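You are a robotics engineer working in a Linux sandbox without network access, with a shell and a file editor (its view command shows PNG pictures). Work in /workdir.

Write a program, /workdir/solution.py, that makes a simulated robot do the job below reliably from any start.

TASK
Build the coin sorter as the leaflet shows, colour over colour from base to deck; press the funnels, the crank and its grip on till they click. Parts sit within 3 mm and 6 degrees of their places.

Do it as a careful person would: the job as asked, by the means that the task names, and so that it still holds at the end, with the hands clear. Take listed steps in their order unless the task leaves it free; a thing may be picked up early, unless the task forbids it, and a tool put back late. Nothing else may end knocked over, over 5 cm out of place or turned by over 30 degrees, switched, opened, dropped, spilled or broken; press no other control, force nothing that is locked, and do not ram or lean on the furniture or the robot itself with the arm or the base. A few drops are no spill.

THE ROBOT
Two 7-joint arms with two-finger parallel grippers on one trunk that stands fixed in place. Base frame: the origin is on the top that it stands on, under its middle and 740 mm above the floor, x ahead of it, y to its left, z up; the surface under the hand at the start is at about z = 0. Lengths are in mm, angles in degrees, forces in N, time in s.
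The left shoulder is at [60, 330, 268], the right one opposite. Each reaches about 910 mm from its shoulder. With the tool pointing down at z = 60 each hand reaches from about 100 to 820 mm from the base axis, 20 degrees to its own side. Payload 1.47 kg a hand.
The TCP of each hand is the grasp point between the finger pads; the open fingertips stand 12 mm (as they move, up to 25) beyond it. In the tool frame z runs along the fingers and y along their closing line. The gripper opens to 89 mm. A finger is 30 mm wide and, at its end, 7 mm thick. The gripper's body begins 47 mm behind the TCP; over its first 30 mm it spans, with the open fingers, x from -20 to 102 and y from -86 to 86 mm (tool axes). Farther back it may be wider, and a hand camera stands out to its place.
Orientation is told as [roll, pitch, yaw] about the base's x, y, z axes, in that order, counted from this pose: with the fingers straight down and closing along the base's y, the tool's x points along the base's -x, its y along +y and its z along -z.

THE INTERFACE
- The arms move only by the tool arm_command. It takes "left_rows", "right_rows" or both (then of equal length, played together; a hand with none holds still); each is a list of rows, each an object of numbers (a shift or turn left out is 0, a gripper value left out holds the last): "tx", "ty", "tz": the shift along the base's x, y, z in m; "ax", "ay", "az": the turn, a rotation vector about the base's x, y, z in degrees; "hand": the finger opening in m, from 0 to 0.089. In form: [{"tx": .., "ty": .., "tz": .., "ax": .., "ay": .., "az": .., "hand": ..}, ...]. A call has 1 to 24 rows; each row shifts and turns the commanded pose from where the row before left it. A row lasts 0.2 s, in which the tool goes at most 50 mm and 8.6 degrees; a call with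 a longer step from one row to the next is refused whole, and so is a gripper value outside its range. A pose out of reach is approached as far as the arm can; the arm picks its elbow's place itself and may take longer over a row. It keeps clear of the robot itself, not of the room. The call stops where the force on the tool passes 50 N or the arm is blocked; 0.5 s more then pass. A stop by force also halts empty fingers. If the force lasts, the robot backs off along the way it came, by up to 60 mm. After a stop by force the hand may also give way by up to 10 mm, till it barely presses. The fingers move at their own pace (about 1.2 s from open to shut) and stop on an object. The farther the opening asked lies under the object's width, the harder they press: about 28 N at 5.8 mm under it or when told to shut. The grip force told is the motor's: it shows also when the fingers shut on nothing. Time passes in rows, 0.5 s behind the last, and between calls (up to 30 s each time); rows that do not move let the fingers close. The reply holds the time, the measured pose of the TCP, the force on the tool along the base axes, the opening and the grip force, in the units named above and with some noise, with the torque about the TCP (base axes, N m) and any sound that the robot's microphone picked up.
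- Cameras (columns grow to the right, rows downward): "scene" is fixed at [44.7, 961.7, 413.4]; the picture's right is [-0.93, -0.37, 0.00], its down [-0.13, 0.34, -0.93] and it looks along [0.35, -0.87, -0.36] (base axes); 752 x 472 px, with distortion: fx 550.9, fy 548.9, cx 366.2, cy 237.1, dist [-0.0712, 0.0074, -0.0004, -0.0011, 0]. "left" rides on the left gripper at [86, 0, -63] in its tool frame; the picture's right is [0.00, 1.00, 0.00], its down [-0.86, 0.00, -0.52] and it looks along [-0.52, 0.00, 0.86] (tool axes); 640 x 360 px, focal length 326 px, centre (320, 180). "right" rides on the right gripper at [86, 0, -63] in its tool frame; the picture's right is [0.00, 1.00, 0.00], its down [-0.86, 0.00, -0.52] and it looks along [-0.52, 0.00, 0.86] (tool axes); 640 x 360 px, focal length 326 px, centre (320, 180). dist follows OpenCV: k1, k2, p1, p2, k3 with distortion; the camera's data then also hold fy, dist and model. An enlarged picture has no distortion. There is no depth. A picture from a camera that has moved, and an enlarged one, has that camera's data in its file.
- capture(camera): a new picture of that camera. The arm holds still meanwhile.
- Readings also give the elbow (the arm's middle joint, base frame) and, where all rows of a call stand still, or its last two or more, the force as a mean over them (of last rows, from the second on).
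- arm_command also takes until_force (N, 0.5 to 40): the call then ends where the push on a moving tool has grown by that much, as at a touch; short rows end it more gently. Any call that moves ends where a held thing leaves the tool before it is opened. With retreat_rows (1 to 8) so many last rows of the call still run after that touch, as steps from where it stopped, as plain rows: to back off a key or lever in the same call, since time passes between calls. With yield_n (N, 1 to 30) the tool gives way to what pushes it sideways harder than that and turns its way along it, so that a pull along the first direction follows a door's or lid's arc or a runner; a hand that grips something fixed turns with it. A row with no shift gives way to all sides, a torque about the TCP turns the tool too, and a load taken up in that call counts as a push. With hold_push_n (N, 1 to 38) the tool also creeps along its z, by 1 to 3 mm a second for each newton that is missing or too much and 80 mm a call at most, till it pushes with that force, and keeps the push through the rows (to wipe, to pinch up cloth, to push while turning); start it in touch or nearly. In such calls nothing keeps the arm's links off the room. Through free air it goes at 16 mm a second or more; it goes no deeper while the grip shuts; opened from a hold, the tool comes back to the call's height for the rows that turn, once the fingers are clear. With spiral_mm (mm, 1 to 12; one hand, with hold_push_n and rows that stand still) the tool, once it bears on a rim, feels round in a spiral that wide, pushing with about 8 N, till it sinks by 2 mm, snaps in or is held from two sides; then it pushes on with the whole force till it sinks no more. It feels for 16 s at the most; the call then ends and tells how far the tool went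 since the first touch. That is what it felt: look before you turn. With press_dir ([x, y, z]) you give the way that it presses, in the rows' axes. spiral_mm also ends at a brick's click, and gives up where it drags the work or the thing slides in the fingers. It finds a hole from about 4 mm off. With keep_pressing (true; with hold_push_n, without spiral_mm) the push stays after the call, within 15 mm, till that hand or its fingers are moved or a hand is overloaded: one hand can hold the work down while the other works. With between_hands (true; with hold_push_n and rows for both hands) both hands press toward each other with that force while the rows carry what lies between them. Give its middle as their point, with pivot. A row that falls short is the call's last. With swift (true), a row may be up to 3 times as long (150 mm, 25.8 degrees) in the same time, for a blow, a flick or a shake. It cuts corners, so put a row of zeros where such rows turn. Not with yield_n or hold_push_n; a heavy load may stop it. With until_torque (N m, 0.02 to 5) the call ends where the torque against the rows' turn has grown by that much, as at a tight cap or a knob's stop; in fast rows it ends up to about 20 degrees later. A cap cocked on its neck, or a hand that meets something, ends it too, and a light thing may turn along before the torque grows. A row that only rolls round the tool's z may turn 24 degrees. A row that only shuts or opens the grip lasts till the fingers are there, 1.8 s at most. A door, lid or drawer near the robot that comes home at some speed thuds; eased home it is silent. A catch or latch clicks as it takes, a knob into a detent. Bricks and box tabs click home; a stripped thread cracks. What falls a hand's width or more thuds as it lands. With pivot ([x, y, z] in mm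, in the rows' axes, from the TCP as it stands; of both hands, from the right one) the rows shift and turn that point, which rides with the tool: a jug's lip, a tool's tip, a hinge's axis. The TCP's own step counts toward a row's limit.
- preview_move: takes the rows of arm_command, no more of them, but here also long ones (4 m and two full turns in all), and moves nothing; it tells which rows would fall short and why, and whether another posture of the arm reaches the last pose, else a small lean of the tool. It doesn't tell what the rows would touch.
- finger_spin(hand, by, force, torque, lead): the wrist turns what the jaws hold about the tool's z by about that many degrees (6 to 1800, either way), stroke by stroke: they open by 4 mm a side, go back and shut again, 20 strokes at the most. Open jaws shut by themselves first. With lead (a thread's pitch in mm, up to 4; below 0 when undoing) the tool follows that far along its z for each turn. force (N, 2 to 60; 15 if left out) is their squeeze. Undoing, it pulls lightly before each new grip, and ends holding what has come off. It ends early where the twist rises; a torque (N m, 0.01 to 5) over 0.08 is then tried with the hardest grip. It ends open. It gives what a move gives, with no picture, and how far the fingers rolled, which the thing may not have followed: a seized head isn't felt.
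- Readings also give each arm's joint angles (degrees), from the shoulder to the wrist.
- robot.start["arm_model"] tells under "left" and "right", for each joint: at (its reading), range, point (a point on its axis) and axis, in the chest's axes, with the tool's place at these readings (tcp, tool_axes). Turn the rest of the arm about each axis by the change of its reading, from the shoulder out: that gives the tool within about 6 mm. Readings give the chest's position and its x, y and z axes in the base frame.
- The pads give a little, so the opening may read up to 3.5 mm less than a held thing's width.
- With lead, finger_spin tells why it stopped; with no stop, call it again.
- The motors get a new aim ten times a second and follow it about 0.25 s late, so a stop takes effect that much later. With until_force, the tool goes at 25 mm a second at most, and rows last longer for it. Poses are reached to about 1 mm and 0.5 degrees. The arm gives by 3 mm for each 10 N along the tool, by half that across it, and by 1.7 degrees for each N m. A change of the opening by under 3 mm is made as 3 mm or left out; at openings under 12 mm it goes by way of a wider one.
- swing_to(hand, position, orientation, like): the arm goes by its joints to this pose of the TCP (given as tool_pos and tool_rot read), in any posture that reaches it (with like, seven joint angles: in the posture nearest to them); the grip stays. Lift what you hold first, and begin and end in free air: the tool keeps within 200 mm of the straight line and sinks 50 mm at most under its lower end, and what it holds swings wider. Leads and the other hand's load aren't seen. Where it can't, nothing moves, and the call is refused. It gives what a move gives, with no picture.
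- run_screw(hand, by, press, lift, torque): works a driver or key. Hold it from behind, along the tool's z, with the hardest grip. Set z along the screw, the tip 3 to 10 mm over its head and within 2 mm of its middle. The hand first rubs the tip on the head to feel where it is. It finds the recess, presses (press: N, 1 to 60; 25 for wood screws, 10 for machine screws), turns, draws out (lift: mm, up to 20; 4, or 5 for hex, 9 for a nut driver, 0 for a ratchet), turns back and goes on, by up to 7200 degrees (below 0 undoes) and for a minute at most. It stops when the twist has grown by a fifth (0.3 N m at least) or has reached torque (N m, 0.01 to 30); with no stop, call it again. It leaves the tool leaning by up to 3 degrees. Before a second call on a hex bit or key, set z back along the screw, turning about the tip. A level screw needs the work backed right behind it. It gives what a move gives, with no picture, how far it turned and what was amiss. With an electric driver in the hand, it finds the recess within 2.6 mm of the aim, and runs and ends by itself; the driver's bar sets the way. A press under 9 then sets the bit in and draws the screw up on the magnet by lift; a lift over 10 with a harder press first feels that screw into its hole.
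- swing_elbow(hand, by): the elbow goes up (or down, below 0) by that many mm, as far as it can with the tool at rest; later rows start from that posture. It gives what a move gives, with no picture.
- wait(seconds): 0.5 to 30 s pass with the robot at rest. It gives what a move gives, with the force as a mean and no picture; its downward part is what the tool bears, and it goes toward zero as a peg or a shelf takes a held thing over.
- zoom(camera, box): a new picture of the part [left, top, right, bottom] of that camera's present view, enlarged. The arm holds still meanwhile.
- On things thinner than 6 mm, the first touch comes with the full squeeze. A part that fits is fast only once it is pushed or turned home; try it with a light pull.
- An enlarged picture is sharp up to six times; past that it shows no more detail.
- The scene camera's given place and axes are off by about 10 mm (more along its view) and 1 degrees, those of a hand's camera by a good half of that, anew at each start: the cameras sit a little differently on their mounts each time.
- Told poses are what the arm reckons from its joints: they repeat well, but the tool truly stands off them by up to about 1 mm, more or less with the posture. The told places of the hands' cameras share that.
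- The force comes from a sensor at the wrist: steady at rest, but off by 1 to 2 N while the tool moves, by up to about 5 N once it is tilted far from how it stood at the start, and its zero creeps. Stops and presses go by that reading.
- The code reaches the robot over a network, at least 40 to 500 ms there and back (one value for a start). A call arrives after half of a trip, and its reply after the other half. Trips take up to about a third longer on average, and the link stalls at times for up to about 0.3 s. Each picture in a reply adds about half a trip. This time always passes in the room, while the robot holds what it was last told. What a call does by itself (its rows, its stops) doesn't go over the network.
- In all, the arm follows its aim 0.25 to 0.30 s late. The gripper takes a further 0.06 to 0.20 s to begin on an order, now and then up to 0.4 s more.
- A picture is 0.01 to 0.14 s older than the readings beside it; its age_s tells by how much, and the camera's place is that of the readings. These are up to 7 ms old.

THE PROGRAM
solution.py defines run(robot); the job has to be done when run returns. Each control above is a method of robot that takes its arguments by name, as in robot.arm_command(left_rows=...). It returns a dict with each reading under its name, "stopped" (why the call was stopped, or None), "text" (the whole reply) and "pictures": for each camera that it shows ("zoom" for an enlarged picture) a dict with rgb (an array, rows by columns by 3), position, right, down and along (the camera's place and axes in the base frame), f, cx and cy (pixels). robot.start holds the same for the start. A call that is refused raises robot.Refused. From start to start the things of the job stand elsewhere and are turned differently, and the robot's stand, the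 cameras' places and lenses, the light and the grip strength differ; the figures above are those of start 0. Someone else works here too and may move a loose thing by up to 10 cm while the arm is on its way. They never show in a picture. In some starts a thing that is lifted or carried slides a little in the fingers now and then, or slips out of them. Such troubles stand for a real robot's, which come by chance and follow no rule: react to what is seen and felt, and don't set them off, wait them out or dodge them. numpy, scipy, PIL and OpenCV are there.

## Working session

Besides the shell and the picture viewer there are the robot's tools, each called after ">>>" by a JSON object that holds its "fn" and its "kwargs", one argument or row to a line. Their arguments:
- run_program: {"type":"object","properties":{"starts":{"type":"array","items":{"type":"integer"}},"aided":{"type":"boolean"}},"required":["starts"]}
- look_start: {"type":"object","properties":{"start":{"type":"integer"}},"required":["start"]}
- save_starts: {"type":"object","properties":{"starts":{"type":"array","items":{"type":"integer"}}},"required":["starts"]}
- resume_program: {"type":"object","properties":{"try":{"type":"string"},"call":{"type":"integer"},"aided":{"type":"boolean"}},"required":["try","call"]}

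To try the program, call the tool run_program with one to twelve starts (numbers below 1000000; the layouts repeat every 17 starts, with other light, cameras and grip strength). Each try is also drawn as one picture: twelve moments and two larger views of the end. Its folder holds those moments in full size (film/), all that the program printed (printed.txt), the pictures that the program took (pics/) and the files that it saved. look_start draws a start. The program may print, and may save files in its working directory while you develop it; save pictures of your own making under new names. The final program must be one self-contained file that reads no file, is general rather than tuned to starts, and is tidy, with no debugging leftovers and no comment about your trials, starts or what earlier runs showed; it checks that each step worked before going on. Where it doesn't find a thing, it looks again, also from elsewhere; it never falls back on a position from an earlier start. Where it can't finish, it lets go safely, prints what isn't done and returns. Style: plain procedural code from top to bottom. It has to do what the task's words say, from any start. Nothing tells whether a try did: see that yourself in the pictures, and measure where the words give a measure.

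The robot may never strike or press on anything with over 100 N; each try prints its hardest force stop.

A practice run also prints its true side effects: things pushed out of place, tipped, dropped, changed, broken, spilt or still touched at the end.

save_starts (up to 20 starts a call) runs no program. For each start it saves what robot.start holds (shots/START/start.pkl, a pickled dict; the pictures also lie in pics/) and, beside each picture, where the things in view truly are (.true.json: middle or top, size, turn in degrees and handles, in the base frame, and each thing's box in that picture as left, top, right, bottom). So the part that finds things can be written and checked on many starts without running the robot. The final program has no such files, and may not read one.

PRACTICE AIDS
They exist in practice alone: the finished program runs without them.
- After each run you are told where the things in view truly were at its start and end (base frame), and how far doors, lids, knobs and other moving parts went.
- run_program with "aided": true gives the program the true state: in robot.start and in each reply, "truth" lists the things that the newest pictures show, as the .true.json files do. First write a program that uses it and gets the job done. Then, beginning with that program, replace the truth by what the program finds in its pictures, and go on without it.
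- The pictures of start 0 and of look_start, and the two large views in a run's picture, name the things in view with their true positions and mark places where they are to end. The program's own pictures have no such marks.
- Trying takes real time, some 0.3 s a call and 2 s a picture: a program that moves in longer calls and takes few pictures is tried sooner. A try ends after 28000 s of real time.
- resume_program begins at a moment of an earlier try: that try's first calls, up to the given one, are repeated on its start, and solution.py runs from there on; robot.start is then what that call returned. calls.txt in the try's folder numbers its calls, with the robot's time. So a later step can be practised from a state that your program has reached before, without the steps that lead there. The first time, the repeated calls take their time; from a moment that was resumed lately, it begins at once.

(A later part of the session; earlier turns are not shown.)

View /tmp/m0.png

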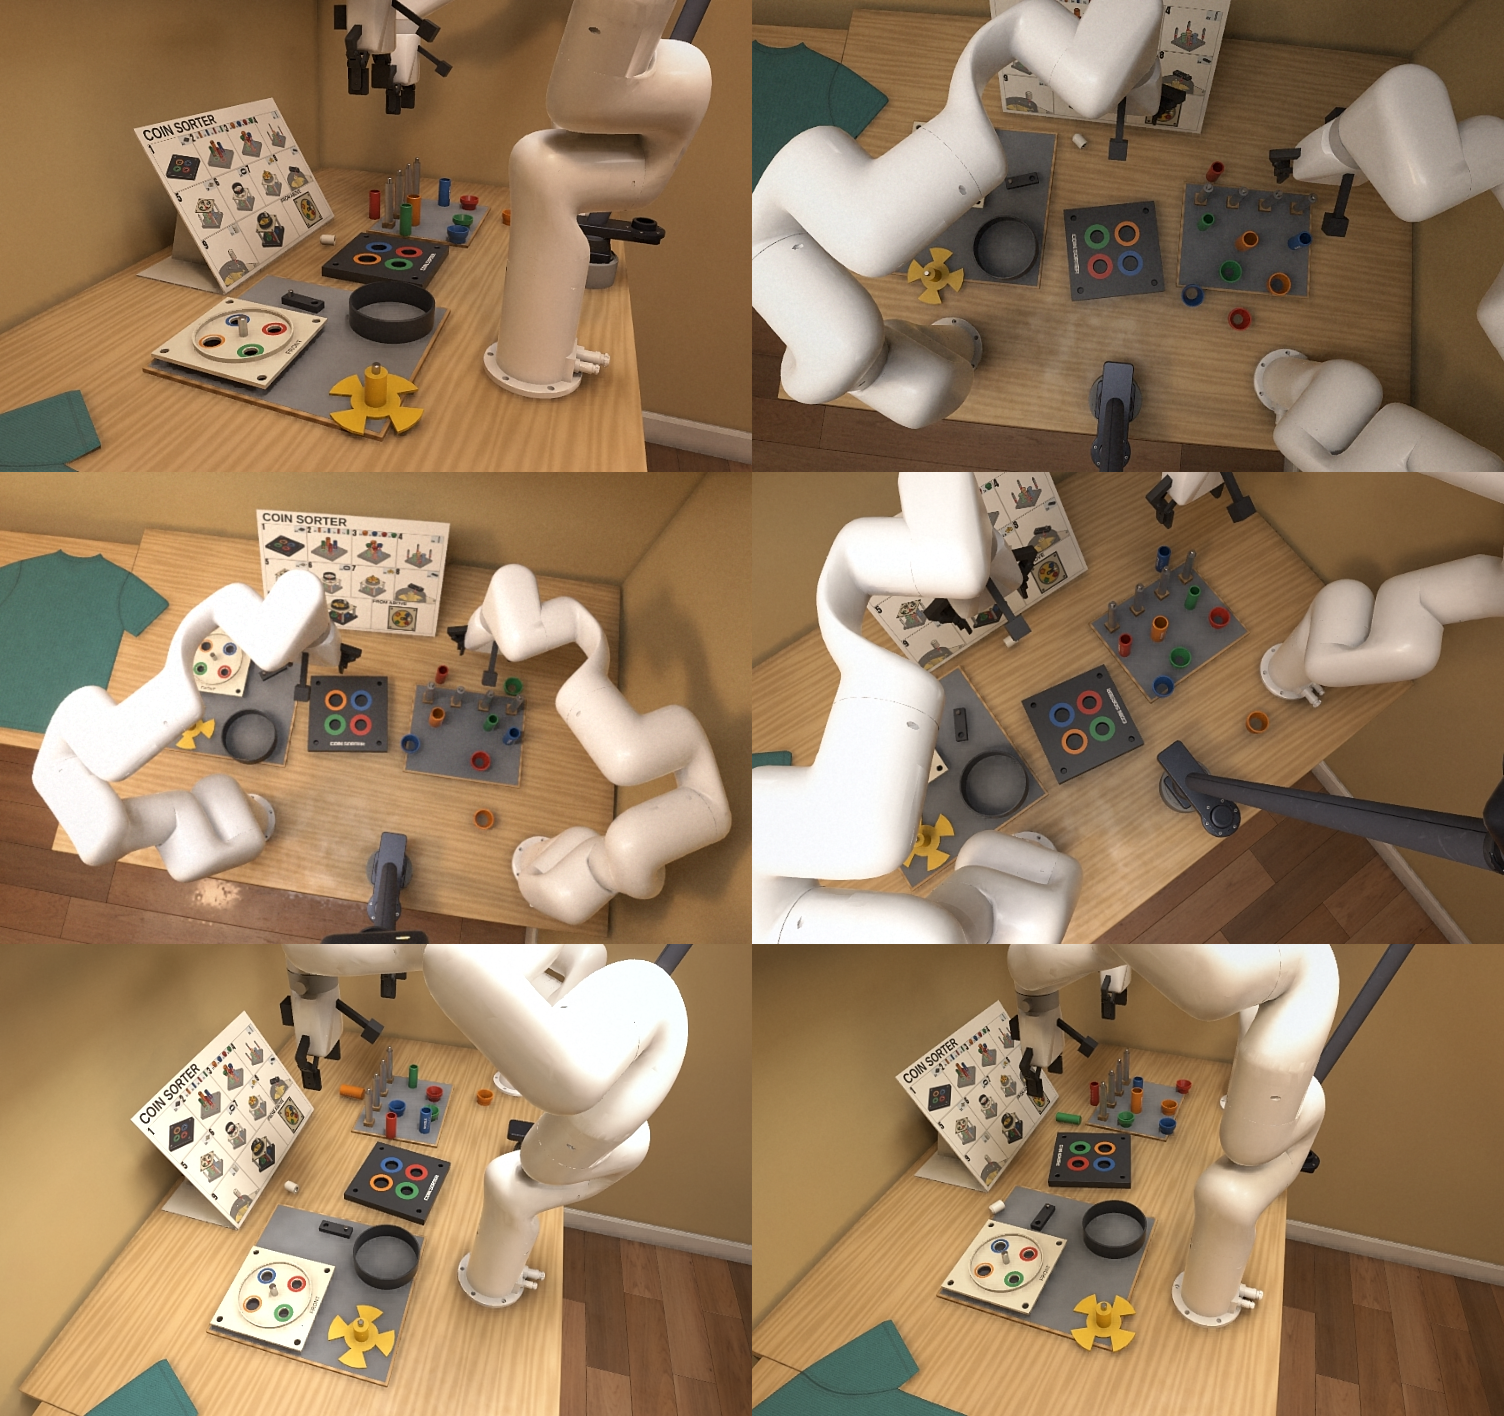

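View /tmp/m1.png

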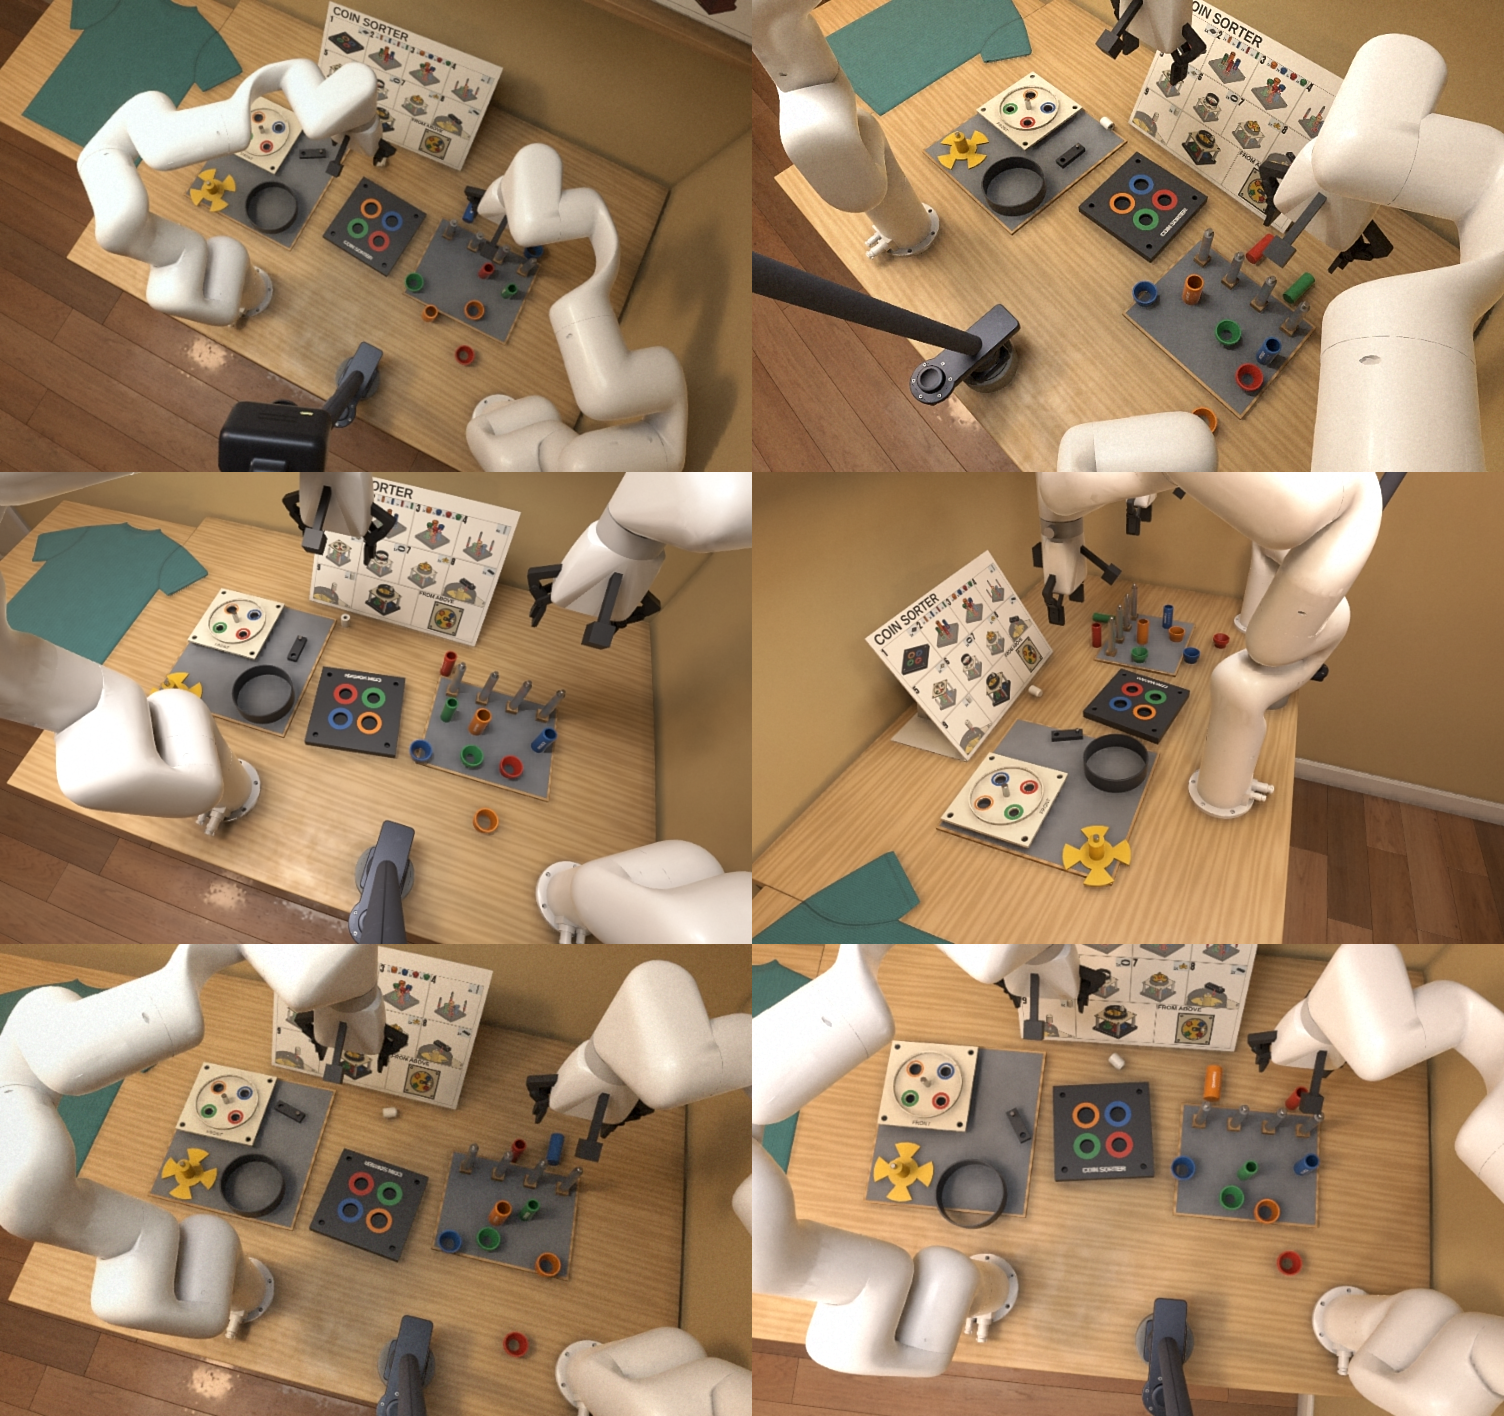

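View /tmp/m2.png

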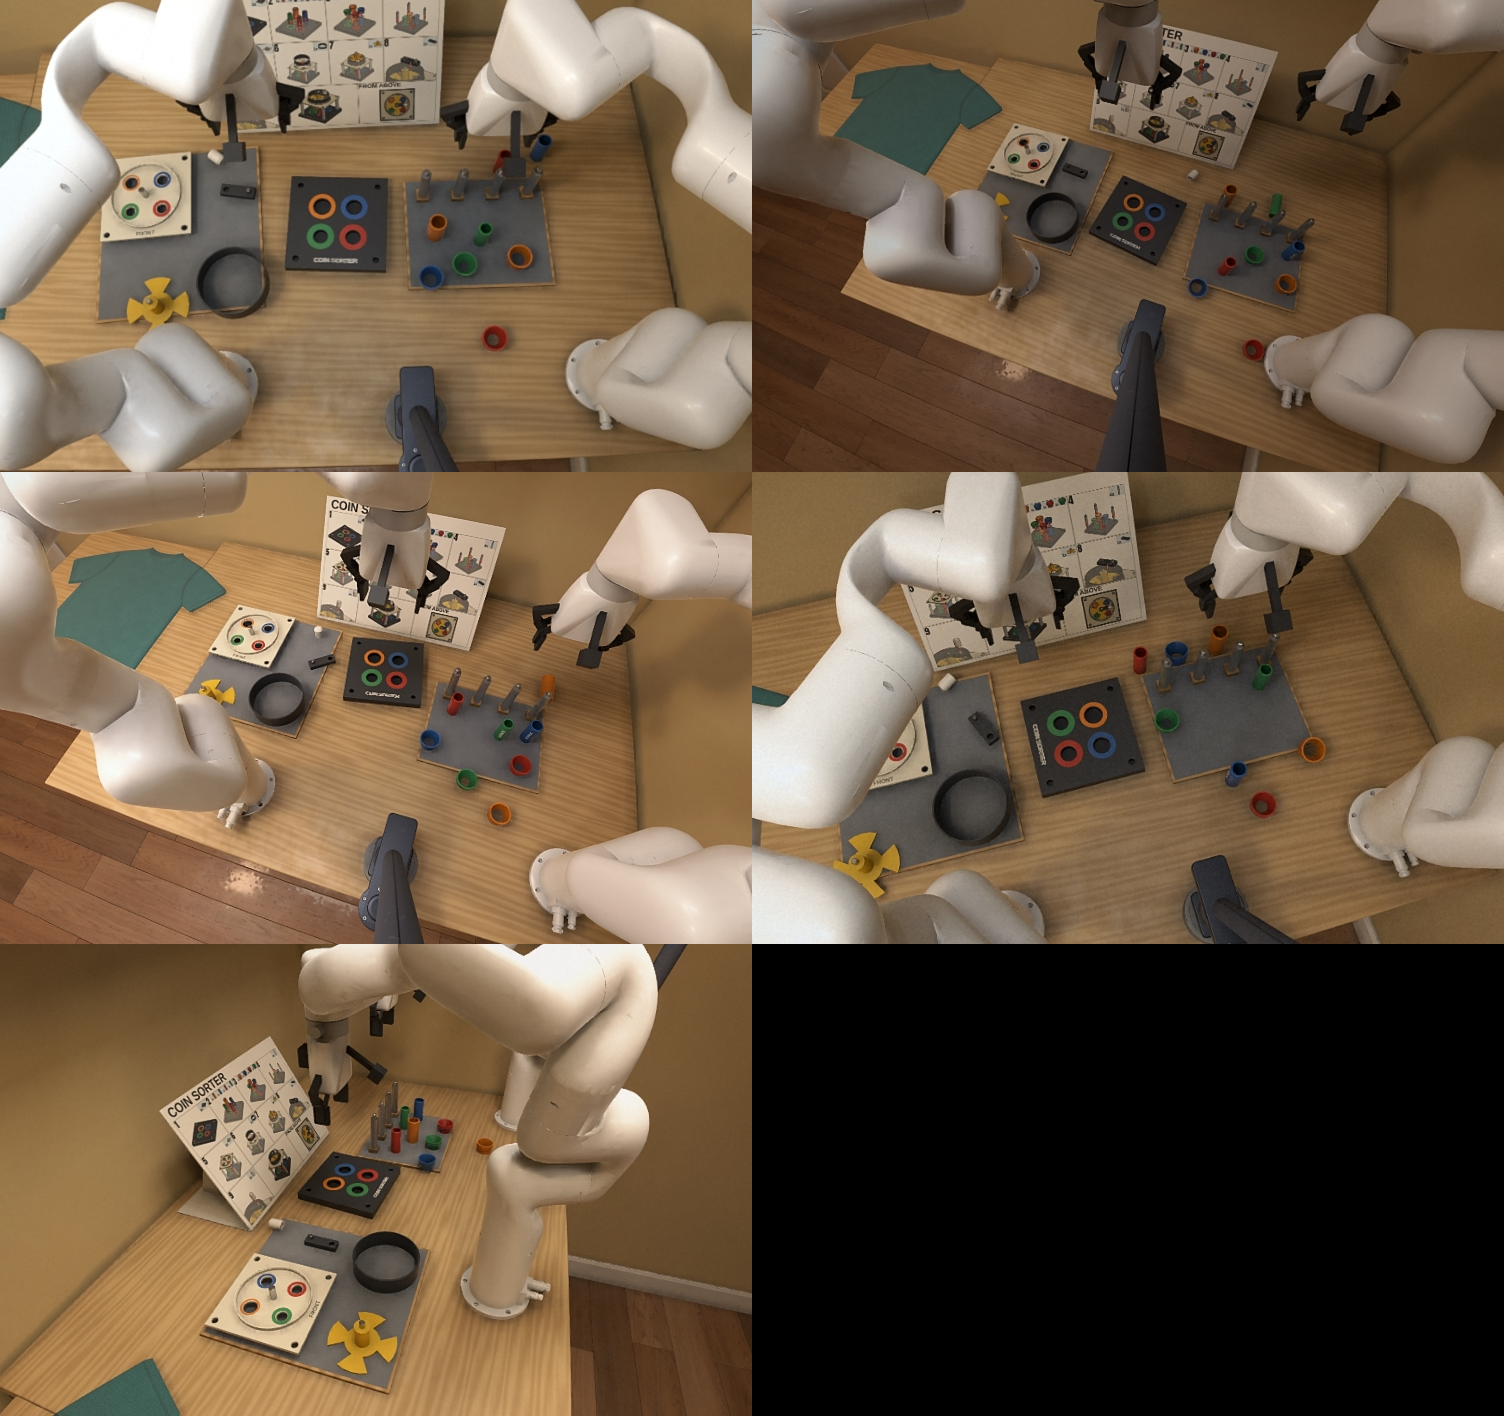

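```bash
mkdir -p /workdir/dev; cd /workdir; cat > dev/lib0.py <<'EOF'
import numpy as np, math, pickle, json
from scipy.spatial.transform import Rotation as Rot
from PIL import Image
R0=np.diag([-1.,1.,-1.])
class S: pass
def rpy2R(r): return Rot.from_euler('xyz',r,degrees=True).as_matrix()@R0
def init(robot):
    S.robot=robot; S.last=robot.start; S.cmd={}
    for h in ('left','right'):
        S.cmd[h]=[np.array(S.last[h+'_tool_pos'],float),rpy2R(S.last[h+'_tool_rot'])]
def call(name,**k):
    r=getattr(S.robot,name)(**k); S.last=r; return r
def pose(h): return np.array(S.last[h+'_tool_pos'],float),rpy2R(S.last[h+'_tool_rot'])
def move(h,p=None,rpy=None,hand=None,step=45,R=None,**k):
    p0,Ra=pose(h)
    p=p0 if p is None else np.array(p,float)
    Rb=R if R is not None else (Ra if rpy is None else rpy2R(rpy))
    rv=Rot.from_matrix(Rb@Ra.T).as_rotvec(degrees=True); d=p-p0
    n=max(1,int(math.ceil(max(np.linalg.norm(d)/step,np.linalg.norm(rv)/8))))
    row=dict(tx=d[0]/n/1e3,ty=d[1]/n/1e3,tz=d[2]/n/1e3,ax=rv[0]/n,ay=rv[1]/n,az=rv[2]/n)
    if hand is not None: row['hand']=hand/1e3
    while n>0:
        m=min(n,24); n-=m
        r=call('arm_command',**{h+'_rows':[row]*m},**k)
        if r['stopped']: print('STOP',r['stopped']); break
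    return r
def save(name,pic):
    Image.fromarray(pic['rgb']).save(name+'.png')
    json.dump({k:(v.tolist() if hasattr(v,'tolist') else v) for k,v in pic.items() if k!='rgb'},open(name+'.json','w'))
def cap(h,name):
    r=call('capture',camera=h); save(name,r['pictures'][h]); return r['pictures'][h]
def zoom(h,box,name):
    r=call('zoom',camera=h,box=box); save(name,r['pictures']['zoom']); return r['pictures']['zoom']
EOF
cat dev/lib0.py > solution.py; cat >> solution.py <<'EOF'
def run(robot):
    init(robot)
    print(robot.start.get('truth'))
    r=move('left',[420,170,330],[0,-20,0]); print(r['text']); print(r.keys(), r['pictures'].keys())
    cap('left','leaf')
    for i,b in enumerate([[120,0,330,120],[310,0,520,120],[120,110,330,230],[310,110,520,230],[120,220,330,340],[310,220,520,340]]):
        p=zoom('left',b,f'leaf{i}'); print(S.last['text'], p['rgb'].shape,{k:v for k,v in p.items() if k!='rgb'})
    r=move('left',[350,380,250],[0,20,0]); print(r['text'])
    cap('left','lt')
    r=move('left',[350,90,250],[0,20,0]); print(r['text'])
    cap('left','lb')
    r=move('right',[350,-200,300],[0,20,0]); print(r['text'])
    cap('right','rt')
EOF
```

```text
(no output)
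```

>>> {"fn": "run_program", "kwargs": {
  "starts": [0],
  "aided": true
}}

```text
start 0: the program crashed; ended at 5 s after 8 calls; force stops 0; side effects: none; picture: runs/002_start0/film.png
truly, at the start (base frame, mm): sorter base middle [345.0, 90.0, 11.0], turned -90.0 degrees; dime sorting tube middle [360.0, -58.0, 40.0], turned 50.0 degrees; cent sorting tube middle [464.0, -150.0, 32.0], turned 115.0 degrees; nickel sorting tube middle [335.0, -284.0, 40.0], turned -90.0 degrees; quarter sorting tube middle [364.0, -124.0, 40.0], turned 73.0 degrees; sorter pillar middle [407.0, -86.0, 64.0], turned -90.0 degrees; sorter pillar middle [407.0, -152.0, 64.0], turned -90.0 degrees; sorter pillar middle [407.0, -218.0, 64.0], turned -90.0 degrees; sorter pillar middle [407.0, -284.0, 64.0], turned -90.0 degrees; sorting deck middle [430.0, 435.0, 37.0], turned -90.0 degrees; hopper ring middle [268.0, 293.0, 26.0], turned -90.0 degrees; star wheel middle [222.0, 480.0, 36.0], turned -18.0 degrees; dime funnel middle [257.0, -138.0, 21.0], turned -147.0 degrees; cent funnel middle [273.0, -282.0, 21.0], turned -18.0 degrees; nickel funnel middle [251.0, -64.0, 21.0], turned -166.0 degrees; quarter funnel middle [166.0, -239.0, 13.0], turned -166.0 degrees
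truly, at the end (base frame, mm): sorter base middle [345.0, 90.0, 11.0], turned -90.0 degrees; dime sorting tube middle [360.0, -58.0, 40.0], turned 50.0 degrees; cent sorting tube middle [464.0, -150.0, 32.0], turned 115.0 degrees; nickel sorting tube middle [335.0, -284.0, 40.0], turned -90.0 degrees; quarter sorting tube middle [364.0, -124.0, 40.0], turned 73.0 degrees; sorter pillar middle [407.0, -86.0, 64.0], turned -90.0 degrees; sorter pillar middle [407.0, -152.0, 64.0], turned -90.0 degrees; sorter pillar middle [407.0, -218.0, 64.0], turned -90.0 degrees; sorter pillar middle [407.0, -284.0, 64.0], turned -90.0 degrees; sorting deck middle [430.0, 435.0, 37.0], turned -90.0 degrees; hopper ring middle [268.0, 293.0, 26.0], turned -90.0 degrees; star wheel middle [222.0, 480.0, 36.0], turned -18.0 degrees; dime funnel middle [257.0, -138.0, 21.0], turned -147.0 degrees; cent funnel middle [273.0, -282.0, 21.0], turned -18.0 degrees; nickel funnel middle [251.0, -64.0, 21.0], turned -166.0 degrees; quarter funnel middle [166.0, -239.0, 13.0], turned -166.0 degrees
 "left joints allow a turn about the tool's z of", 'chest position', 'chest axes', 'truth', 'pictures']) dict_keys([])
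3.00 times; it has an f, cx and cy of its own (360, 640, 3) {'position': array([316. , 168.1, 360. ]), 'right': array([1.0e-04, 1.0e+00, 1.2e-03]), 'down': array([ 0.6274, -0.0009,  0.7787]), 'along': array([ 0.7787,  0.0008, -0.6274]), 'f': 979.2, 'cx': 605.0, 'cy': 540.0, 'age_s': 0.023}
3.00 times; it has an f, cx and cy of its own (360, 640, 3) {'position': array([316.1, 168.1, 360. ]), 'right': array([-0.    ,  1.    ,  0.0013]), 'down': array([ 0.6275, -0.001 ,  0.7786]), 'along': array([ 0.7786,  0.0009, -0.6275]), 'f': 979.2, 'cx': 35.0, 'cy': 540.0, 'age_s': 0.052}
3.00 times; it has an f, cx and cy of its own (360, 640, 3) {'position': array([316.1, 168.1, 360.1]), 'right': array([-0.    ,  1.    ,  0.0013]), 'down': array([ 0.6275, -0.001 ,  0.7786]), 'along': array([ 0.7786,  0.0009, -0.6275]), 'f': 979.2, 'cx': 605.0, 'cy': 210.0, 'age_s': 0.034}
3.00 times; it has an f, cx and cy of its own (360, 640, 3) {'position': array([316.1, 168.1, 360.1]), 'right': array([-0.    ,  1.    ,  0.0013]), 'down': array([ 0.6275, -0.001 ,  0.7786]), 'along': array([ 0.7786,  0.0009, -0.6275]), 'f': 979.2, 'cx': 35.0, 'cy': 210.0, 'age_s': 0.042}
3.00 times; it has an f, cx and cy of its own (360, 640, 3) {'position': array([316.1, 168.1, 360. ]), 'right': array([-0.    ,  1.    ,  0.0013]), 'down': array([ 0.6275, -0.001 ,  0.7786]), 'along': array([ 0.7786,  0.0009, -0.6275]), 'f': 979.2, 'cx': 605.0, 'cy': -120.0, 'age_s': 0.041}
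3.00 times; it has an f, cx and cy of its own (360, 640, 3) {'position': array([316.1, 168.1, 360.1]), 'right': array([-0.    ,  1.    ,  0.0013]), 'down': array([ 0.6275, -0.0009,  0.7786]), 'along': array([ 0.7786,  0.0009, -0.6275]), 'f': 979.2, 'cx': 35.0, 'cy': -120.0, 'age_s': 0.024}
Traceback (most recent call last):
  File "solution.py", line 41, in run
    r=move('left',[350,380,250],[0,20,0]); print(r['text'])
  File "solution.py", line 15, in move
    p0,Ra=pose(h)
          ~~~~^^^
  File "solution.py", line 13, in pose
    def pose(h): return np.array(S.last[h+'_tool_pos'],float),rpy2R(S.last[h+'_tool_rot'])
                                 ~~~~~~^^^^^^^^^^^^^^^
KeyError: 'left_tool_pos'
```

```bash
cd /workdir; ls -R runs/002_start0 | head -50; cat runs/002_start0/calls.txt; cut -c1-1500 runs/002_start0/printed.txt | head -40; python3 -c "
from PIL import Image
import numpy as np
ims=[np.array(Image.open(f'runs/002_start0/leaf{i}.png')) for i in range(6)]
Image.fromarray(np.vstack([np.hstack(ims[2*r:2*r+2]) for r in range(3)])[::-1,::-1]).save('/tmp/a.png')"
```

```text
runs/002_start0:
calls.txt
film
film.png
leaf.json
leaf.png
leaf0.json
leaf0.png
leaf1.json
leaf1.png
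leaf2.json
leaf2.png
leaf3.json
leaf3.png
leaf4.json
leaf4.png
leaf5.json
leaf5.png
pics
printed.txt
solution.py

runs/002_start0/film:
00_0s.png
01_0s.png
02_0s.png
03_5s.png
04_5s.png
05_5s.png
06_5s.png
07_5s.png
08_5s.png
09_5s.png
10_5s.png
11_5s.png

runs/002_start0/pics:
000_left.json
000_left.png
000_right.json
000_right.png
000_scene.json
000_scene.png
002_left.json
002_left.png
003_zoom.json
003_zoom.png
004_zoom.json
004_zoom.png
005_zoom.json
1 1.4 s arm_command
2 1.6 s capture
3 2.2 s zoom
4 2.7 s zoom
5 3.3 s zoom
6 3.9 s zoom
7 4.5 s zoom
8 5.1 s zoom
[{'name': 'sorter base', 'centre': [345.0, 90.0, 11.0], 'size': [184.0, 184.0, 21.0], 'yaw': -90.0, 'tilt': 0, 'foot_top_z': [0.0, 21.0]}, {'name': 'dime sorting tube', 'centre': [360.0, -58.0, 40.0], 'size': [25.0, 25.0, 64.0], 'yaw': 50.0, 'tilt': 0, 'foot_top_z': [8.0, 72.0]}, {'name': 'cent sorting tube', 'centre': [464.0, -150.0, 32.0], 'size': [26.0, 26.0, 64.0], 'yaw': 115.0, 'tilt': 0, 'foot_top_z': [0.0, 64.0]}, {'name': 'nickel sorting tube', 'centre': [335.0, -284.0, 40.0], 'size': [28.0, 28.0, 64.0], 'yaw': -90.0, 'tilt': 0, 'foot_top_z': [8.0, 72.0]}, {'name': 'quarter sorting tube', 'centre': [364.0, -124.0, 40.0], 'size': [31.0, 31.0, 64.0], 'yaw': 73.0, 'tilt': 0, 'foot_top_z': [8.0, 72.0]}, {'name': 'sorter pillar', 'centre': [407.0, -86.0, 64.0], 'size': [18.0, 18.0, 110.0], 'yaw': -90.0, 'tilt': 0, 'foot_top_z': [9.0, 119.0]}, {'name': 'sorter pillar', 'centre': [407.0, -152.0, 64.0], 'size': [18.0, 18.0, 110.0], 'yaw': -90.0, 'tilt': 0, 'foot_top_z': [9.0, 119.0]}, {'name': 'sorter pillar', 'centre': [407.0, -218.0, 64.0], 'size': [18.0, 18.0, 110.0], 'yaw': -90.0, 'tilt': 0, 'foot_top_z': [9.0, 119.0]}, {'name': 'sorter pillar', 'centre': [407.0, -284.0, 64.0], 'size': [18.0, 18.0, 110.0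], 'yaw': -90.0, 'tilt': 0, 'foot_top_z': [9.0, 119.0]}, {'name': 'sorting deck', 'centre': [430.0, 435.0, 37.0], 'size': [170.0, 170.0, 34.0], 'yaw': -90.0, 'tilt': 0, 'foot_top_z': [20.0, 54.0]}, {'name': 'hopper ring', 'centre': [268.0, 293.0, 26.0], 'size': [126.0, 126
time_s: 1.4
left_tool_pos: [419.4, 169.5, 330.1]
left_tool_rot: [0.1, -19.9, 0.0]
left_contact_force: [-0.2, -0.2, -0.1]
left_ft_torque: [0.02, -0.03, 0.01]
left_grip_width: 88.9
left_gripper_force: 0.0
left_joint angles: [55.0, -33.0, -20.3, 133.5, -25.4, 63.4, -135.2]
left_elbow: [6.9, 437.0, 541.1]
right_tool_pos: [422.2, -190.3, 253.8]
right_tool_rot: [-0.2, -0.1, 0.1]
right_contact_force: [0.1, 0.0, 0.0]
right_ft_torque: [0.01, 0.01, 0.0]
right_grip_width: 88.9
right_gripper_force: 0.1
right_joint angles: [52.7, -18.9, -28.2, 129.5, -9.8, 67.7, -150.5]
right_elbow: [48.9, -385.9, 560.1]
left joints allow a turn about the tool's z of: [70.0, -360.0]
chest position: [0.1, -0.1, 268.0]
chest axes: [[1.0, 0.0, 0.0], [0.0, 1.0, 0.0], [0.0, 0.0, 1.0]]
dict_keys(['stopped', 'text', 'time_s', 'left_tool_pos', 'left_tool_rot', 'left_contact_force', 'left_ft_torque', 'left_grip_width', 'left_gripper_force', 'left_joint angles', 'left_elbow', 'right_tool_pos', 'right_tool_rot', 'right_contact_force', 'right_ft_torque', 'right_grip_width', 'right_gripper_force', 'right_joint angles', 'right_elbow', "left joints allow a turn about the tool's z of", 'chest position', 'chest axes', 'truth', 'pictures']) dict_keys([])
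3.00 times; it has an f, cx and cy of its own (360, 640, 3) {'position': array([316. , 168.1, 360. ]), 'right': array([1.0e-04, 1.0e+00, 1.2e-03]), 'down': array([ 0.6274, -0.0009,  0.7787]), 'along': array([ 0.7787,  0.0008, -0.6274]), 'f': 979.2, 'cx': 605.0, 'cy': 540.0, 'age_s': 0.023}
3.00 times; it has an f, cx and cy of its own (360, 640, 3) {'position': array([316.1, 168.1, 360. ]), 'right': array([-0.    ,  1.    ,  0.0013]), 'down': array([ 0.6275, -0.001 ,  0.7786]), 'along': array([ 0.7786,  0.0009, -0.6275]), 'f': 979.2, 'cx': 35.0, 'cy': 540.0, 'age_s': 0.052}
3.00 times; it has an f, cx and cy of its own (360, 640, 3) {'position': array([316.1, 168.1, 360.1]), 'right': array([-0.    ,  1.    ,  0.0013]), 'down': array([ 0.6275, -0.001 ,  0.7786]), 'along': array([ 0.7786,  0.0009, -0.6275]), 'f': 979.2, 'cx': 605.0, 'cy': 210.0, 'age_s': 0.034}
3.00 times; it has an f, cx and cy of its own (360, 640, 3) {'position': array([316.1, 168.1, 360.1]), 'right': array([-0.    ,  1.    ,  0.0013]), 'down': array([ 0.6275, -0.001 ,  0.7786]), 'along': array([ 0.7786,  0.0009, -0.6275]), 'f': 979.2, 'cx': 35.0, 'cy': 210.0, 'age_s': 0.042}
3.00 times; it has an f, cx and cy of its own (360, 640, 3) {'position': array([316.1, 168.1, 360. ]), 'right': array([-0.    ,  1.    ,  0.0013]), 'down': array([ 0.6275, -0.001 ,  0.7786]), 'along': array([ 0.7786,  0.0009, -0.6275]), 'f': 979.2, 'cx': 605.0, 'cy': -120.0, 'age_s': 0.041}
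3.00 times; it has an f, cx and cy of its own (360, 640, 3) {'position': array([316.1, 168.1, 360.1]), 'right': array([-0.    ,  1.    ,  0.0013]), 'down': array([ 0.6275, -0.0009,  0.7786]), 'along': array([ 0.7786,  0.0009, -0.6275]), 'f': 979.2, 'cx': 35.0, 'cy': -120.0, 'age_s': 0.024}
Traceback (most recent call last):
  File "solution.py", line 41, in run
    r=move('left',[350,380,250],[0,20,0]); print(r['text'])
  File "solution.py", line 15, in move
    p0,Ra=pose(h)
          ~~~~^^^
  File "solution.py", line 13, in pose
    def pose(h): return np.array(S.last[h+'_tool_pos'],float),rpy2R(S.last[h+'_tool_rot'])
```

View /tmp/a.png

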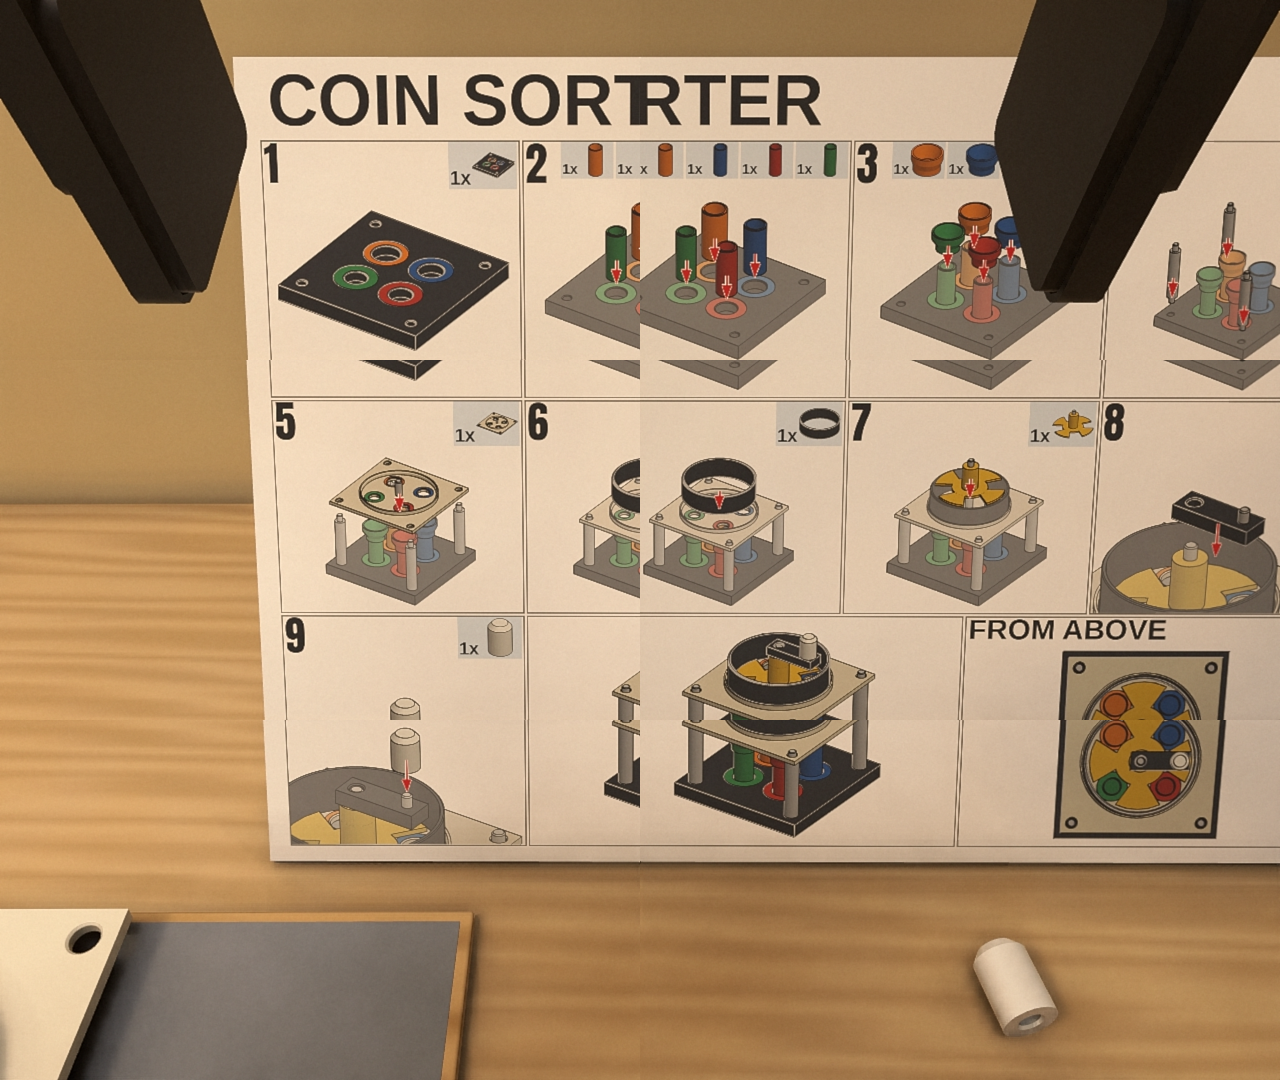

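```bash
cd /workdir; sed -i 's/r=getattr(S.robot,name)(\*\*k); S.last=r; return r/r=getattr(S.robot,name)(**k); S.last={**S.last,**r}; return r/' dev/lib0.py; cat >> dev/lib0.py <<'EOF'
def proj(pic,P):
    d=np.asarray(P,float)-pic['position']; z=d@pic['along']
    return np.stack([pic['cx']+pic['f']*(d@pic['right'])/z,pic['cy']+pic['f']*(d@pic['down'])/z],-1)
def campic(h):
    p,R=pose(h)
    a=math.radians(31.2)
    return dict(position=p+R@[86,0,-63],right=R@[0,1,0],down=R@[-math.cos(a),0,-math.sin(a)],along=R@[-math.sin(a),0,math.cos(a)],f=326.4,cx=320,cy=180)
def zoomat(h,P,z,name):
    u=proj(campic(h),P); w,hh=320/z,180/z
    u=np.clip(u,[w,hh],[640-w,360-hh])
    return zoom(h,[int(u[0]-w),int(u[1]-hh),int(u[0]+w),int(u[1]+hh)],name)
def lookat(h,P,dist,pitch=0,yaw=0):
    R=rpy2R([0,pitch,yaw]); a=math.radians(31.2)
    cam=np.array(P,float)-dist*(R@[-math.sin(a),0,math.cos(a)])
    return move(h,cam-R@[86,0,-63],R=R)
EOF
cat dev/lib0.py > solution.py; cat >> solution.py <<'EOF'
def run(robot):
    init(robot)
    r=move('left',[420,110,330],[0,-20,0])
    cap('left','leaf')
    for i,b in enumerate([[170,95,277,155],[170,145,277,215],[270,95,400,165],[430,95,540,175],[260,225,400,315],[150,225,290,315]]):
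        p=zoom('left',b,f'leaf{i}')
    lookat('left',[430,435,30],300); cap('left','deck'); print(S.last.get('truth')); zoomat('left',[430,435,30],1.6,'deckz')
    lookat('left',[420,280,15],230); cap('left','crank'); print(S.last.get('truth')); zoomat('left',[410,285,15],3,'crankz')
    lookat('left',[268,293,25],280,15); cap('left','ring'); zoomat('left',[268,293,25],1.8,'ringz')
    lookat('left',[222,480,35],280,15); cap('left','star'); zoomat('left',[222,480,35],2,'starz')
    lookat('left',[345,90,15],300,15); cap('left','base'); zoomat('left',[345,90,15],1.6,'basez')
    move('left',[350,300,300],[0,0,0])
    lookat('right',[407,-120,60],260,-10); cap('right','pil'); zoomat('right',[407,-86,60],3,'pilz');zoomat('right',[360,-100,40],3,'tubez')
    lookat('right',[251,-100,20],260,0); cap('right','fun'); zoomat('right',[251,-100,20],3,'funz')
    r=call('zoom',camera='scene',box=[360,150,520,250]); save('sz',r['pictures']['zoom'])
    r=call('zoom',camera='scene',box=[130,270,450,450]); save('sz2',r['pictures']['zoom'])
    print(S.last['truth'])
EOF
cat > dev/mont.py <<'EOF'
import sys, numpy as np
from PIL import Image
def mont(files,out,cols=2,flip=False,scale=1):
    ims=[np.array(Image.open(f).convert('RGB')) if isinstance(f,str) else f for f in files]
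    if flip: ims=[i[::-1,::-1] for i in ims]
    H=max(i.shape[0] for i in ims); W=max(i.shape[1] for i in ims)
    rows=(len(ims)+cols-1)//cols
    o=np.zeros((rows*H,cols*W,3),np.uint8)
    for k,i in enumerate(ims): o[k//cols*H:k//cols*H+i.shape[0],k%cols*W:k%cols*W+i.shape[1]]=i
    im=Image.fromarray(o)
    if scale!=1: im=im.resize((int(im.width*scale),int(im.height*scale)),Image.LANCZOS)
    im.save(out)
if __name__=='__main__':
    a=sys.argv[1:]; flip='-f' in a; a=[x for x in a if x!='-f']
    mont(a[2:],a[0],int(a[1]),flip)
EOF
```

```text
(no output)
```

>>> {"fn": "run_program", "kwargs": {
  "starts": [0],
  "aided": true
}}

```text
start 0: the program ran to its end; ended at 34 s after 33 calls; force stops 0; side effects: none; picture: runs/003_start0/film.png
truly, at the start (base frame, mm): sorter base middle [345.0, 90.0, 11.0], turned -90.0 degrees; dime sorting tube middle [360.0, -58.0, 40.0], turned 50.0 degrees; cent sorting tube middle [464.0, -150.0, 32.0], turned 115.0 degrees; nickel sorting tube middle [335.0, -284.0, 40.0], turned -90.0 degrees; quarter sorting tube middle [364.0, -124.0, 40.0], turned 73.0 degrees; sorter pillar middle [407.0, -86.0, 64.0], turned -90.0 degrees; sorter pillar middle [407.0, -152.0, 64.0], turned -90.0 degrees; sorter pillar middle [407.0, -218.0, 64.0], turned -90.0 degrees; sorter pillar middle [407.0, -284.0, 64.0], turned -90.0 degrees; sorting deck middle [430.0, 435.0, 37.0], turned -90.0 degrees; hopper ring middle [268.0, 293.0, 26.0], turned -90.0 degrees; star wheel middle [222.0, 480.0, 36.0], turned -18.0 degrees; dime funnel middle [257.0, -138.0, 21.0], turned -147.0 degrees; cent funnel middle [273.0, -282.0, 21.0], turned -18.0 degrees; nickel funnel middle [251.0, -64.0, 21.0], turned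 -166.0 degrees; quarter funnel middle [166.0, -239.0, 13.0], turned -166.0 degrees
truly, at the end (base frame, mm): sorter base middle [345.0, 90.0, 11.0], turned -90.0 degrees; dime sorting tube middle [360.0, -58.0, 40.0], turned 50.0 degrees; cent sorting tube middle [464.0, -150.0, 32.0], turned 115.0 degrees; nickel sorting tube middle [335.0, -284.0, 40.0], turned -90.0 degrees; quarter sorting tube middle [364.0, -124.0, 40.0], turned 73.0 degrees; sorter pillar middle [407.0, -86.0, 64.0], turned -90.0 degrees; sorter pillar middle [407.0, -152.0, 64.0], turned -90.0 degrees; sorter pillar middle [407.0, -218.0, 64.0], turned -90.0 degrees; sorter pillar middle [407.0, -284.0, 64.0], turned -90.0 degrees; sorting deck middle [430.0, 435.0, 37.0], turned -90.0 degrees; hopper ring middle [268.0, 293.0, 26.0], turned -90.0 degrees; star wheel middle [222.0, 480.0, 36.0], turned -18.0 degrees; dime funnel middle [257.0, -138.0, 21.0], turned -147.0 degrees; cent funnel middle [273.0, -282.0, 21.0], turned -18.0 degrees; nickel funnel middle [251.0, -64.0, 21.0], turned -166.0 degrees; quarter funnel middle [166.0, -239.0, 13.0], turned -166.0 degrees
': [166.0, -239.0, 13.0], 'size': [44.0, 44.0, 26.0], 'yaw': -166.0, 'tilt': 0, 'foot_top_z': [0.0, 26.0]}]
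STOP stopped in row 3 (right hand): the arm was blocked (forearm on something outside); the commanded pose is now the measured one
[{'name': 'sorter base', 'centre': [345.0, 90.0, 11.0], 'size': [184.0, 184.0, 21.0], 'yaw': -90.0, 'tilt': 0, 'foot_top_z': [0.0, 21.0]}, {'name': 'dime sorting tube', 'centre': [360.0, -58.0, 40.0], 'size': [25.0, 25.0, 64.0], 'yaw': 50.0, 'tilt': 0, 'foot_top_z': [8.0, 72.0]}, {'name': 'cent sorting tube', 'centre': [464.0, -150.0, 32.0], 'size': [26.0, 26.0, 64.0], 'yaw': 115.0, 'tilt': 0, 'foot_top_z': [0.0, 64.0]}, {'name': 'nickel sorting tube', 'centre': [335.0, -284.0, 40.0], 'size': [28.0, 28.0, 64.0], 'yaw': -90.0, 'tilt': 0, 'foot_top_z': [8.0, 72.0]}, {'name': 'quarter sorting tube', 'centre': [364.0, -124.0, 40.0], 'size': [31.0, 31.0, 64.0], 'yaw': 73.0, 'tilt': 0, 'foot_top_z': [8.0, 72.0]}, {'name': 'sorter pillar', 'centre': [407.0, -86.0, 64.0], 'size': [18.0, 18.0, 110.0], 'yaw': -90.0, 'tilt': 0, 'foot_top_z': [9.0, 119.0]}, {'name': 'sorter pillar', 'centre': [407.0, -152.0, 64.0], 'size': [18.0, 18.0, 110.0], 'yaw': -90.0, 'tilt': 0, 'foot_top_z': [9.0, 119.0]}, {'name': 'sorter pillar', 'centre': [407.0, -218.0, 64.0], 'size': [18.0, 18.0, 110.0], 'yaw': -90.0, 'tilt': 0, 'foot_top_z': [9.0, 119.0]}, {'name': 'sorter pillar', 'centre': [407.0, -284.0, 64.0], 'size': [18.0, 18.0, 110.0], 'yaw': -90.0, 'tilt': 0, 'foot_top_z': [9.0, 119.0]}, {'name': 'sorting deck', 'centre': [430.0, 435.0, 37.0], 'size': [170.0, 170.0, 34.0], 'yaw': -90.0, 'tilt': 0, 'foot_top_z': [20.0, 54.0]}, {'name': 'hopper ring', 'centre': [268.0, 293.0, 26.0], 'size': [126.0, 126.0, 36.0], 'yaw': -90.0, 'tilt': 0, 'foot_top_z': [8.0, 44.0]}, {'name': 'star wheel', 'centre': [222.0, 480.0, 36.0], 'size': [114.0, 114.0, 55.0], 'yaw': -18.0, 'tilt':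 0, 'foot_top_z': [8.0, 63.0]}, {'name': 'dime funnel', 'centre': [257.0, -138.0, 21.0], 'size': [44.0, 44.0, 26.0], 'yaw': -147.0, 'tilt': 0, 'foot_top_z': [8.0, 34.0]}, {'name': 'cent funnel', 'centre': [273.0, -282.0, 21.0], 'size': [44.0, 44.0, 26.0], 'yaw': -18.0, 'tilt': 0, 'foot_top_z': [8.0, 34.0]}, {'name': 'nickel funnel', 'centre': [251.0, -64.0, 21.0], 'size': [44.0, 44.0, 26.0], 'yaw': -166.0, 'tilt': 0, 'foot_top_z': [8.0, 34.0]}, {'name': 'quarter funnel', 'centre': [166.0, -239.0, 13.0], 'size': [44.0, 44.0, 26.0], 'yaw': -166.0, 'tilt': 0, 'foot_top_z': [0.0, 26.0]}]
```

```bash
cd /workdir/runs/003_start0; python3 ../../dev/mont.py /tmp/a.png 2 -f leaf?.png; python3 ../../dev/mont.py /tmp/b.png 2 -f deckz.png crankz.png ringz.png starz.png basez.png pilz.png tubez.png funz.png; python3 ../../dev/mont.py /tmp/c.png 2 sz.png sz2.png; cat calls.txt | tr '\n' ';'
```

```text
1 1.3 s arm_command;2 1.6 s capture;3 2.2 s zoom;4 2.7 s zoom;5 3.2 s zoom;6 3.8 s zoom;7 4.4 s zoom;8 5.0 s zoom;9 8.5 s arm_command;10 8.7 s capture;11 9.4 s zoom;12 12.1 s arm_command;13 12.4 s capture;14 13.0 s zoom;15 15.7 s arm_command;16 16.0 s capture;17 16.7 s zoom;18 18.9 s arm_command;19 19.1 s capture;20 19.7 s zoom;21 23.7 s arm_command;22 23.9 s capture;23 24.5 s zoom;24 27.4 s arm_command;25 28.9 s arm_command;26 29.1 s capture;27 29.8 s zoom;28 30.4 s zoom;29 32.0 s arm_command;30 32.3 s capture;31 32.9 s zoom;32 33.4 s zoom;33 34.1 s zoom;
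```

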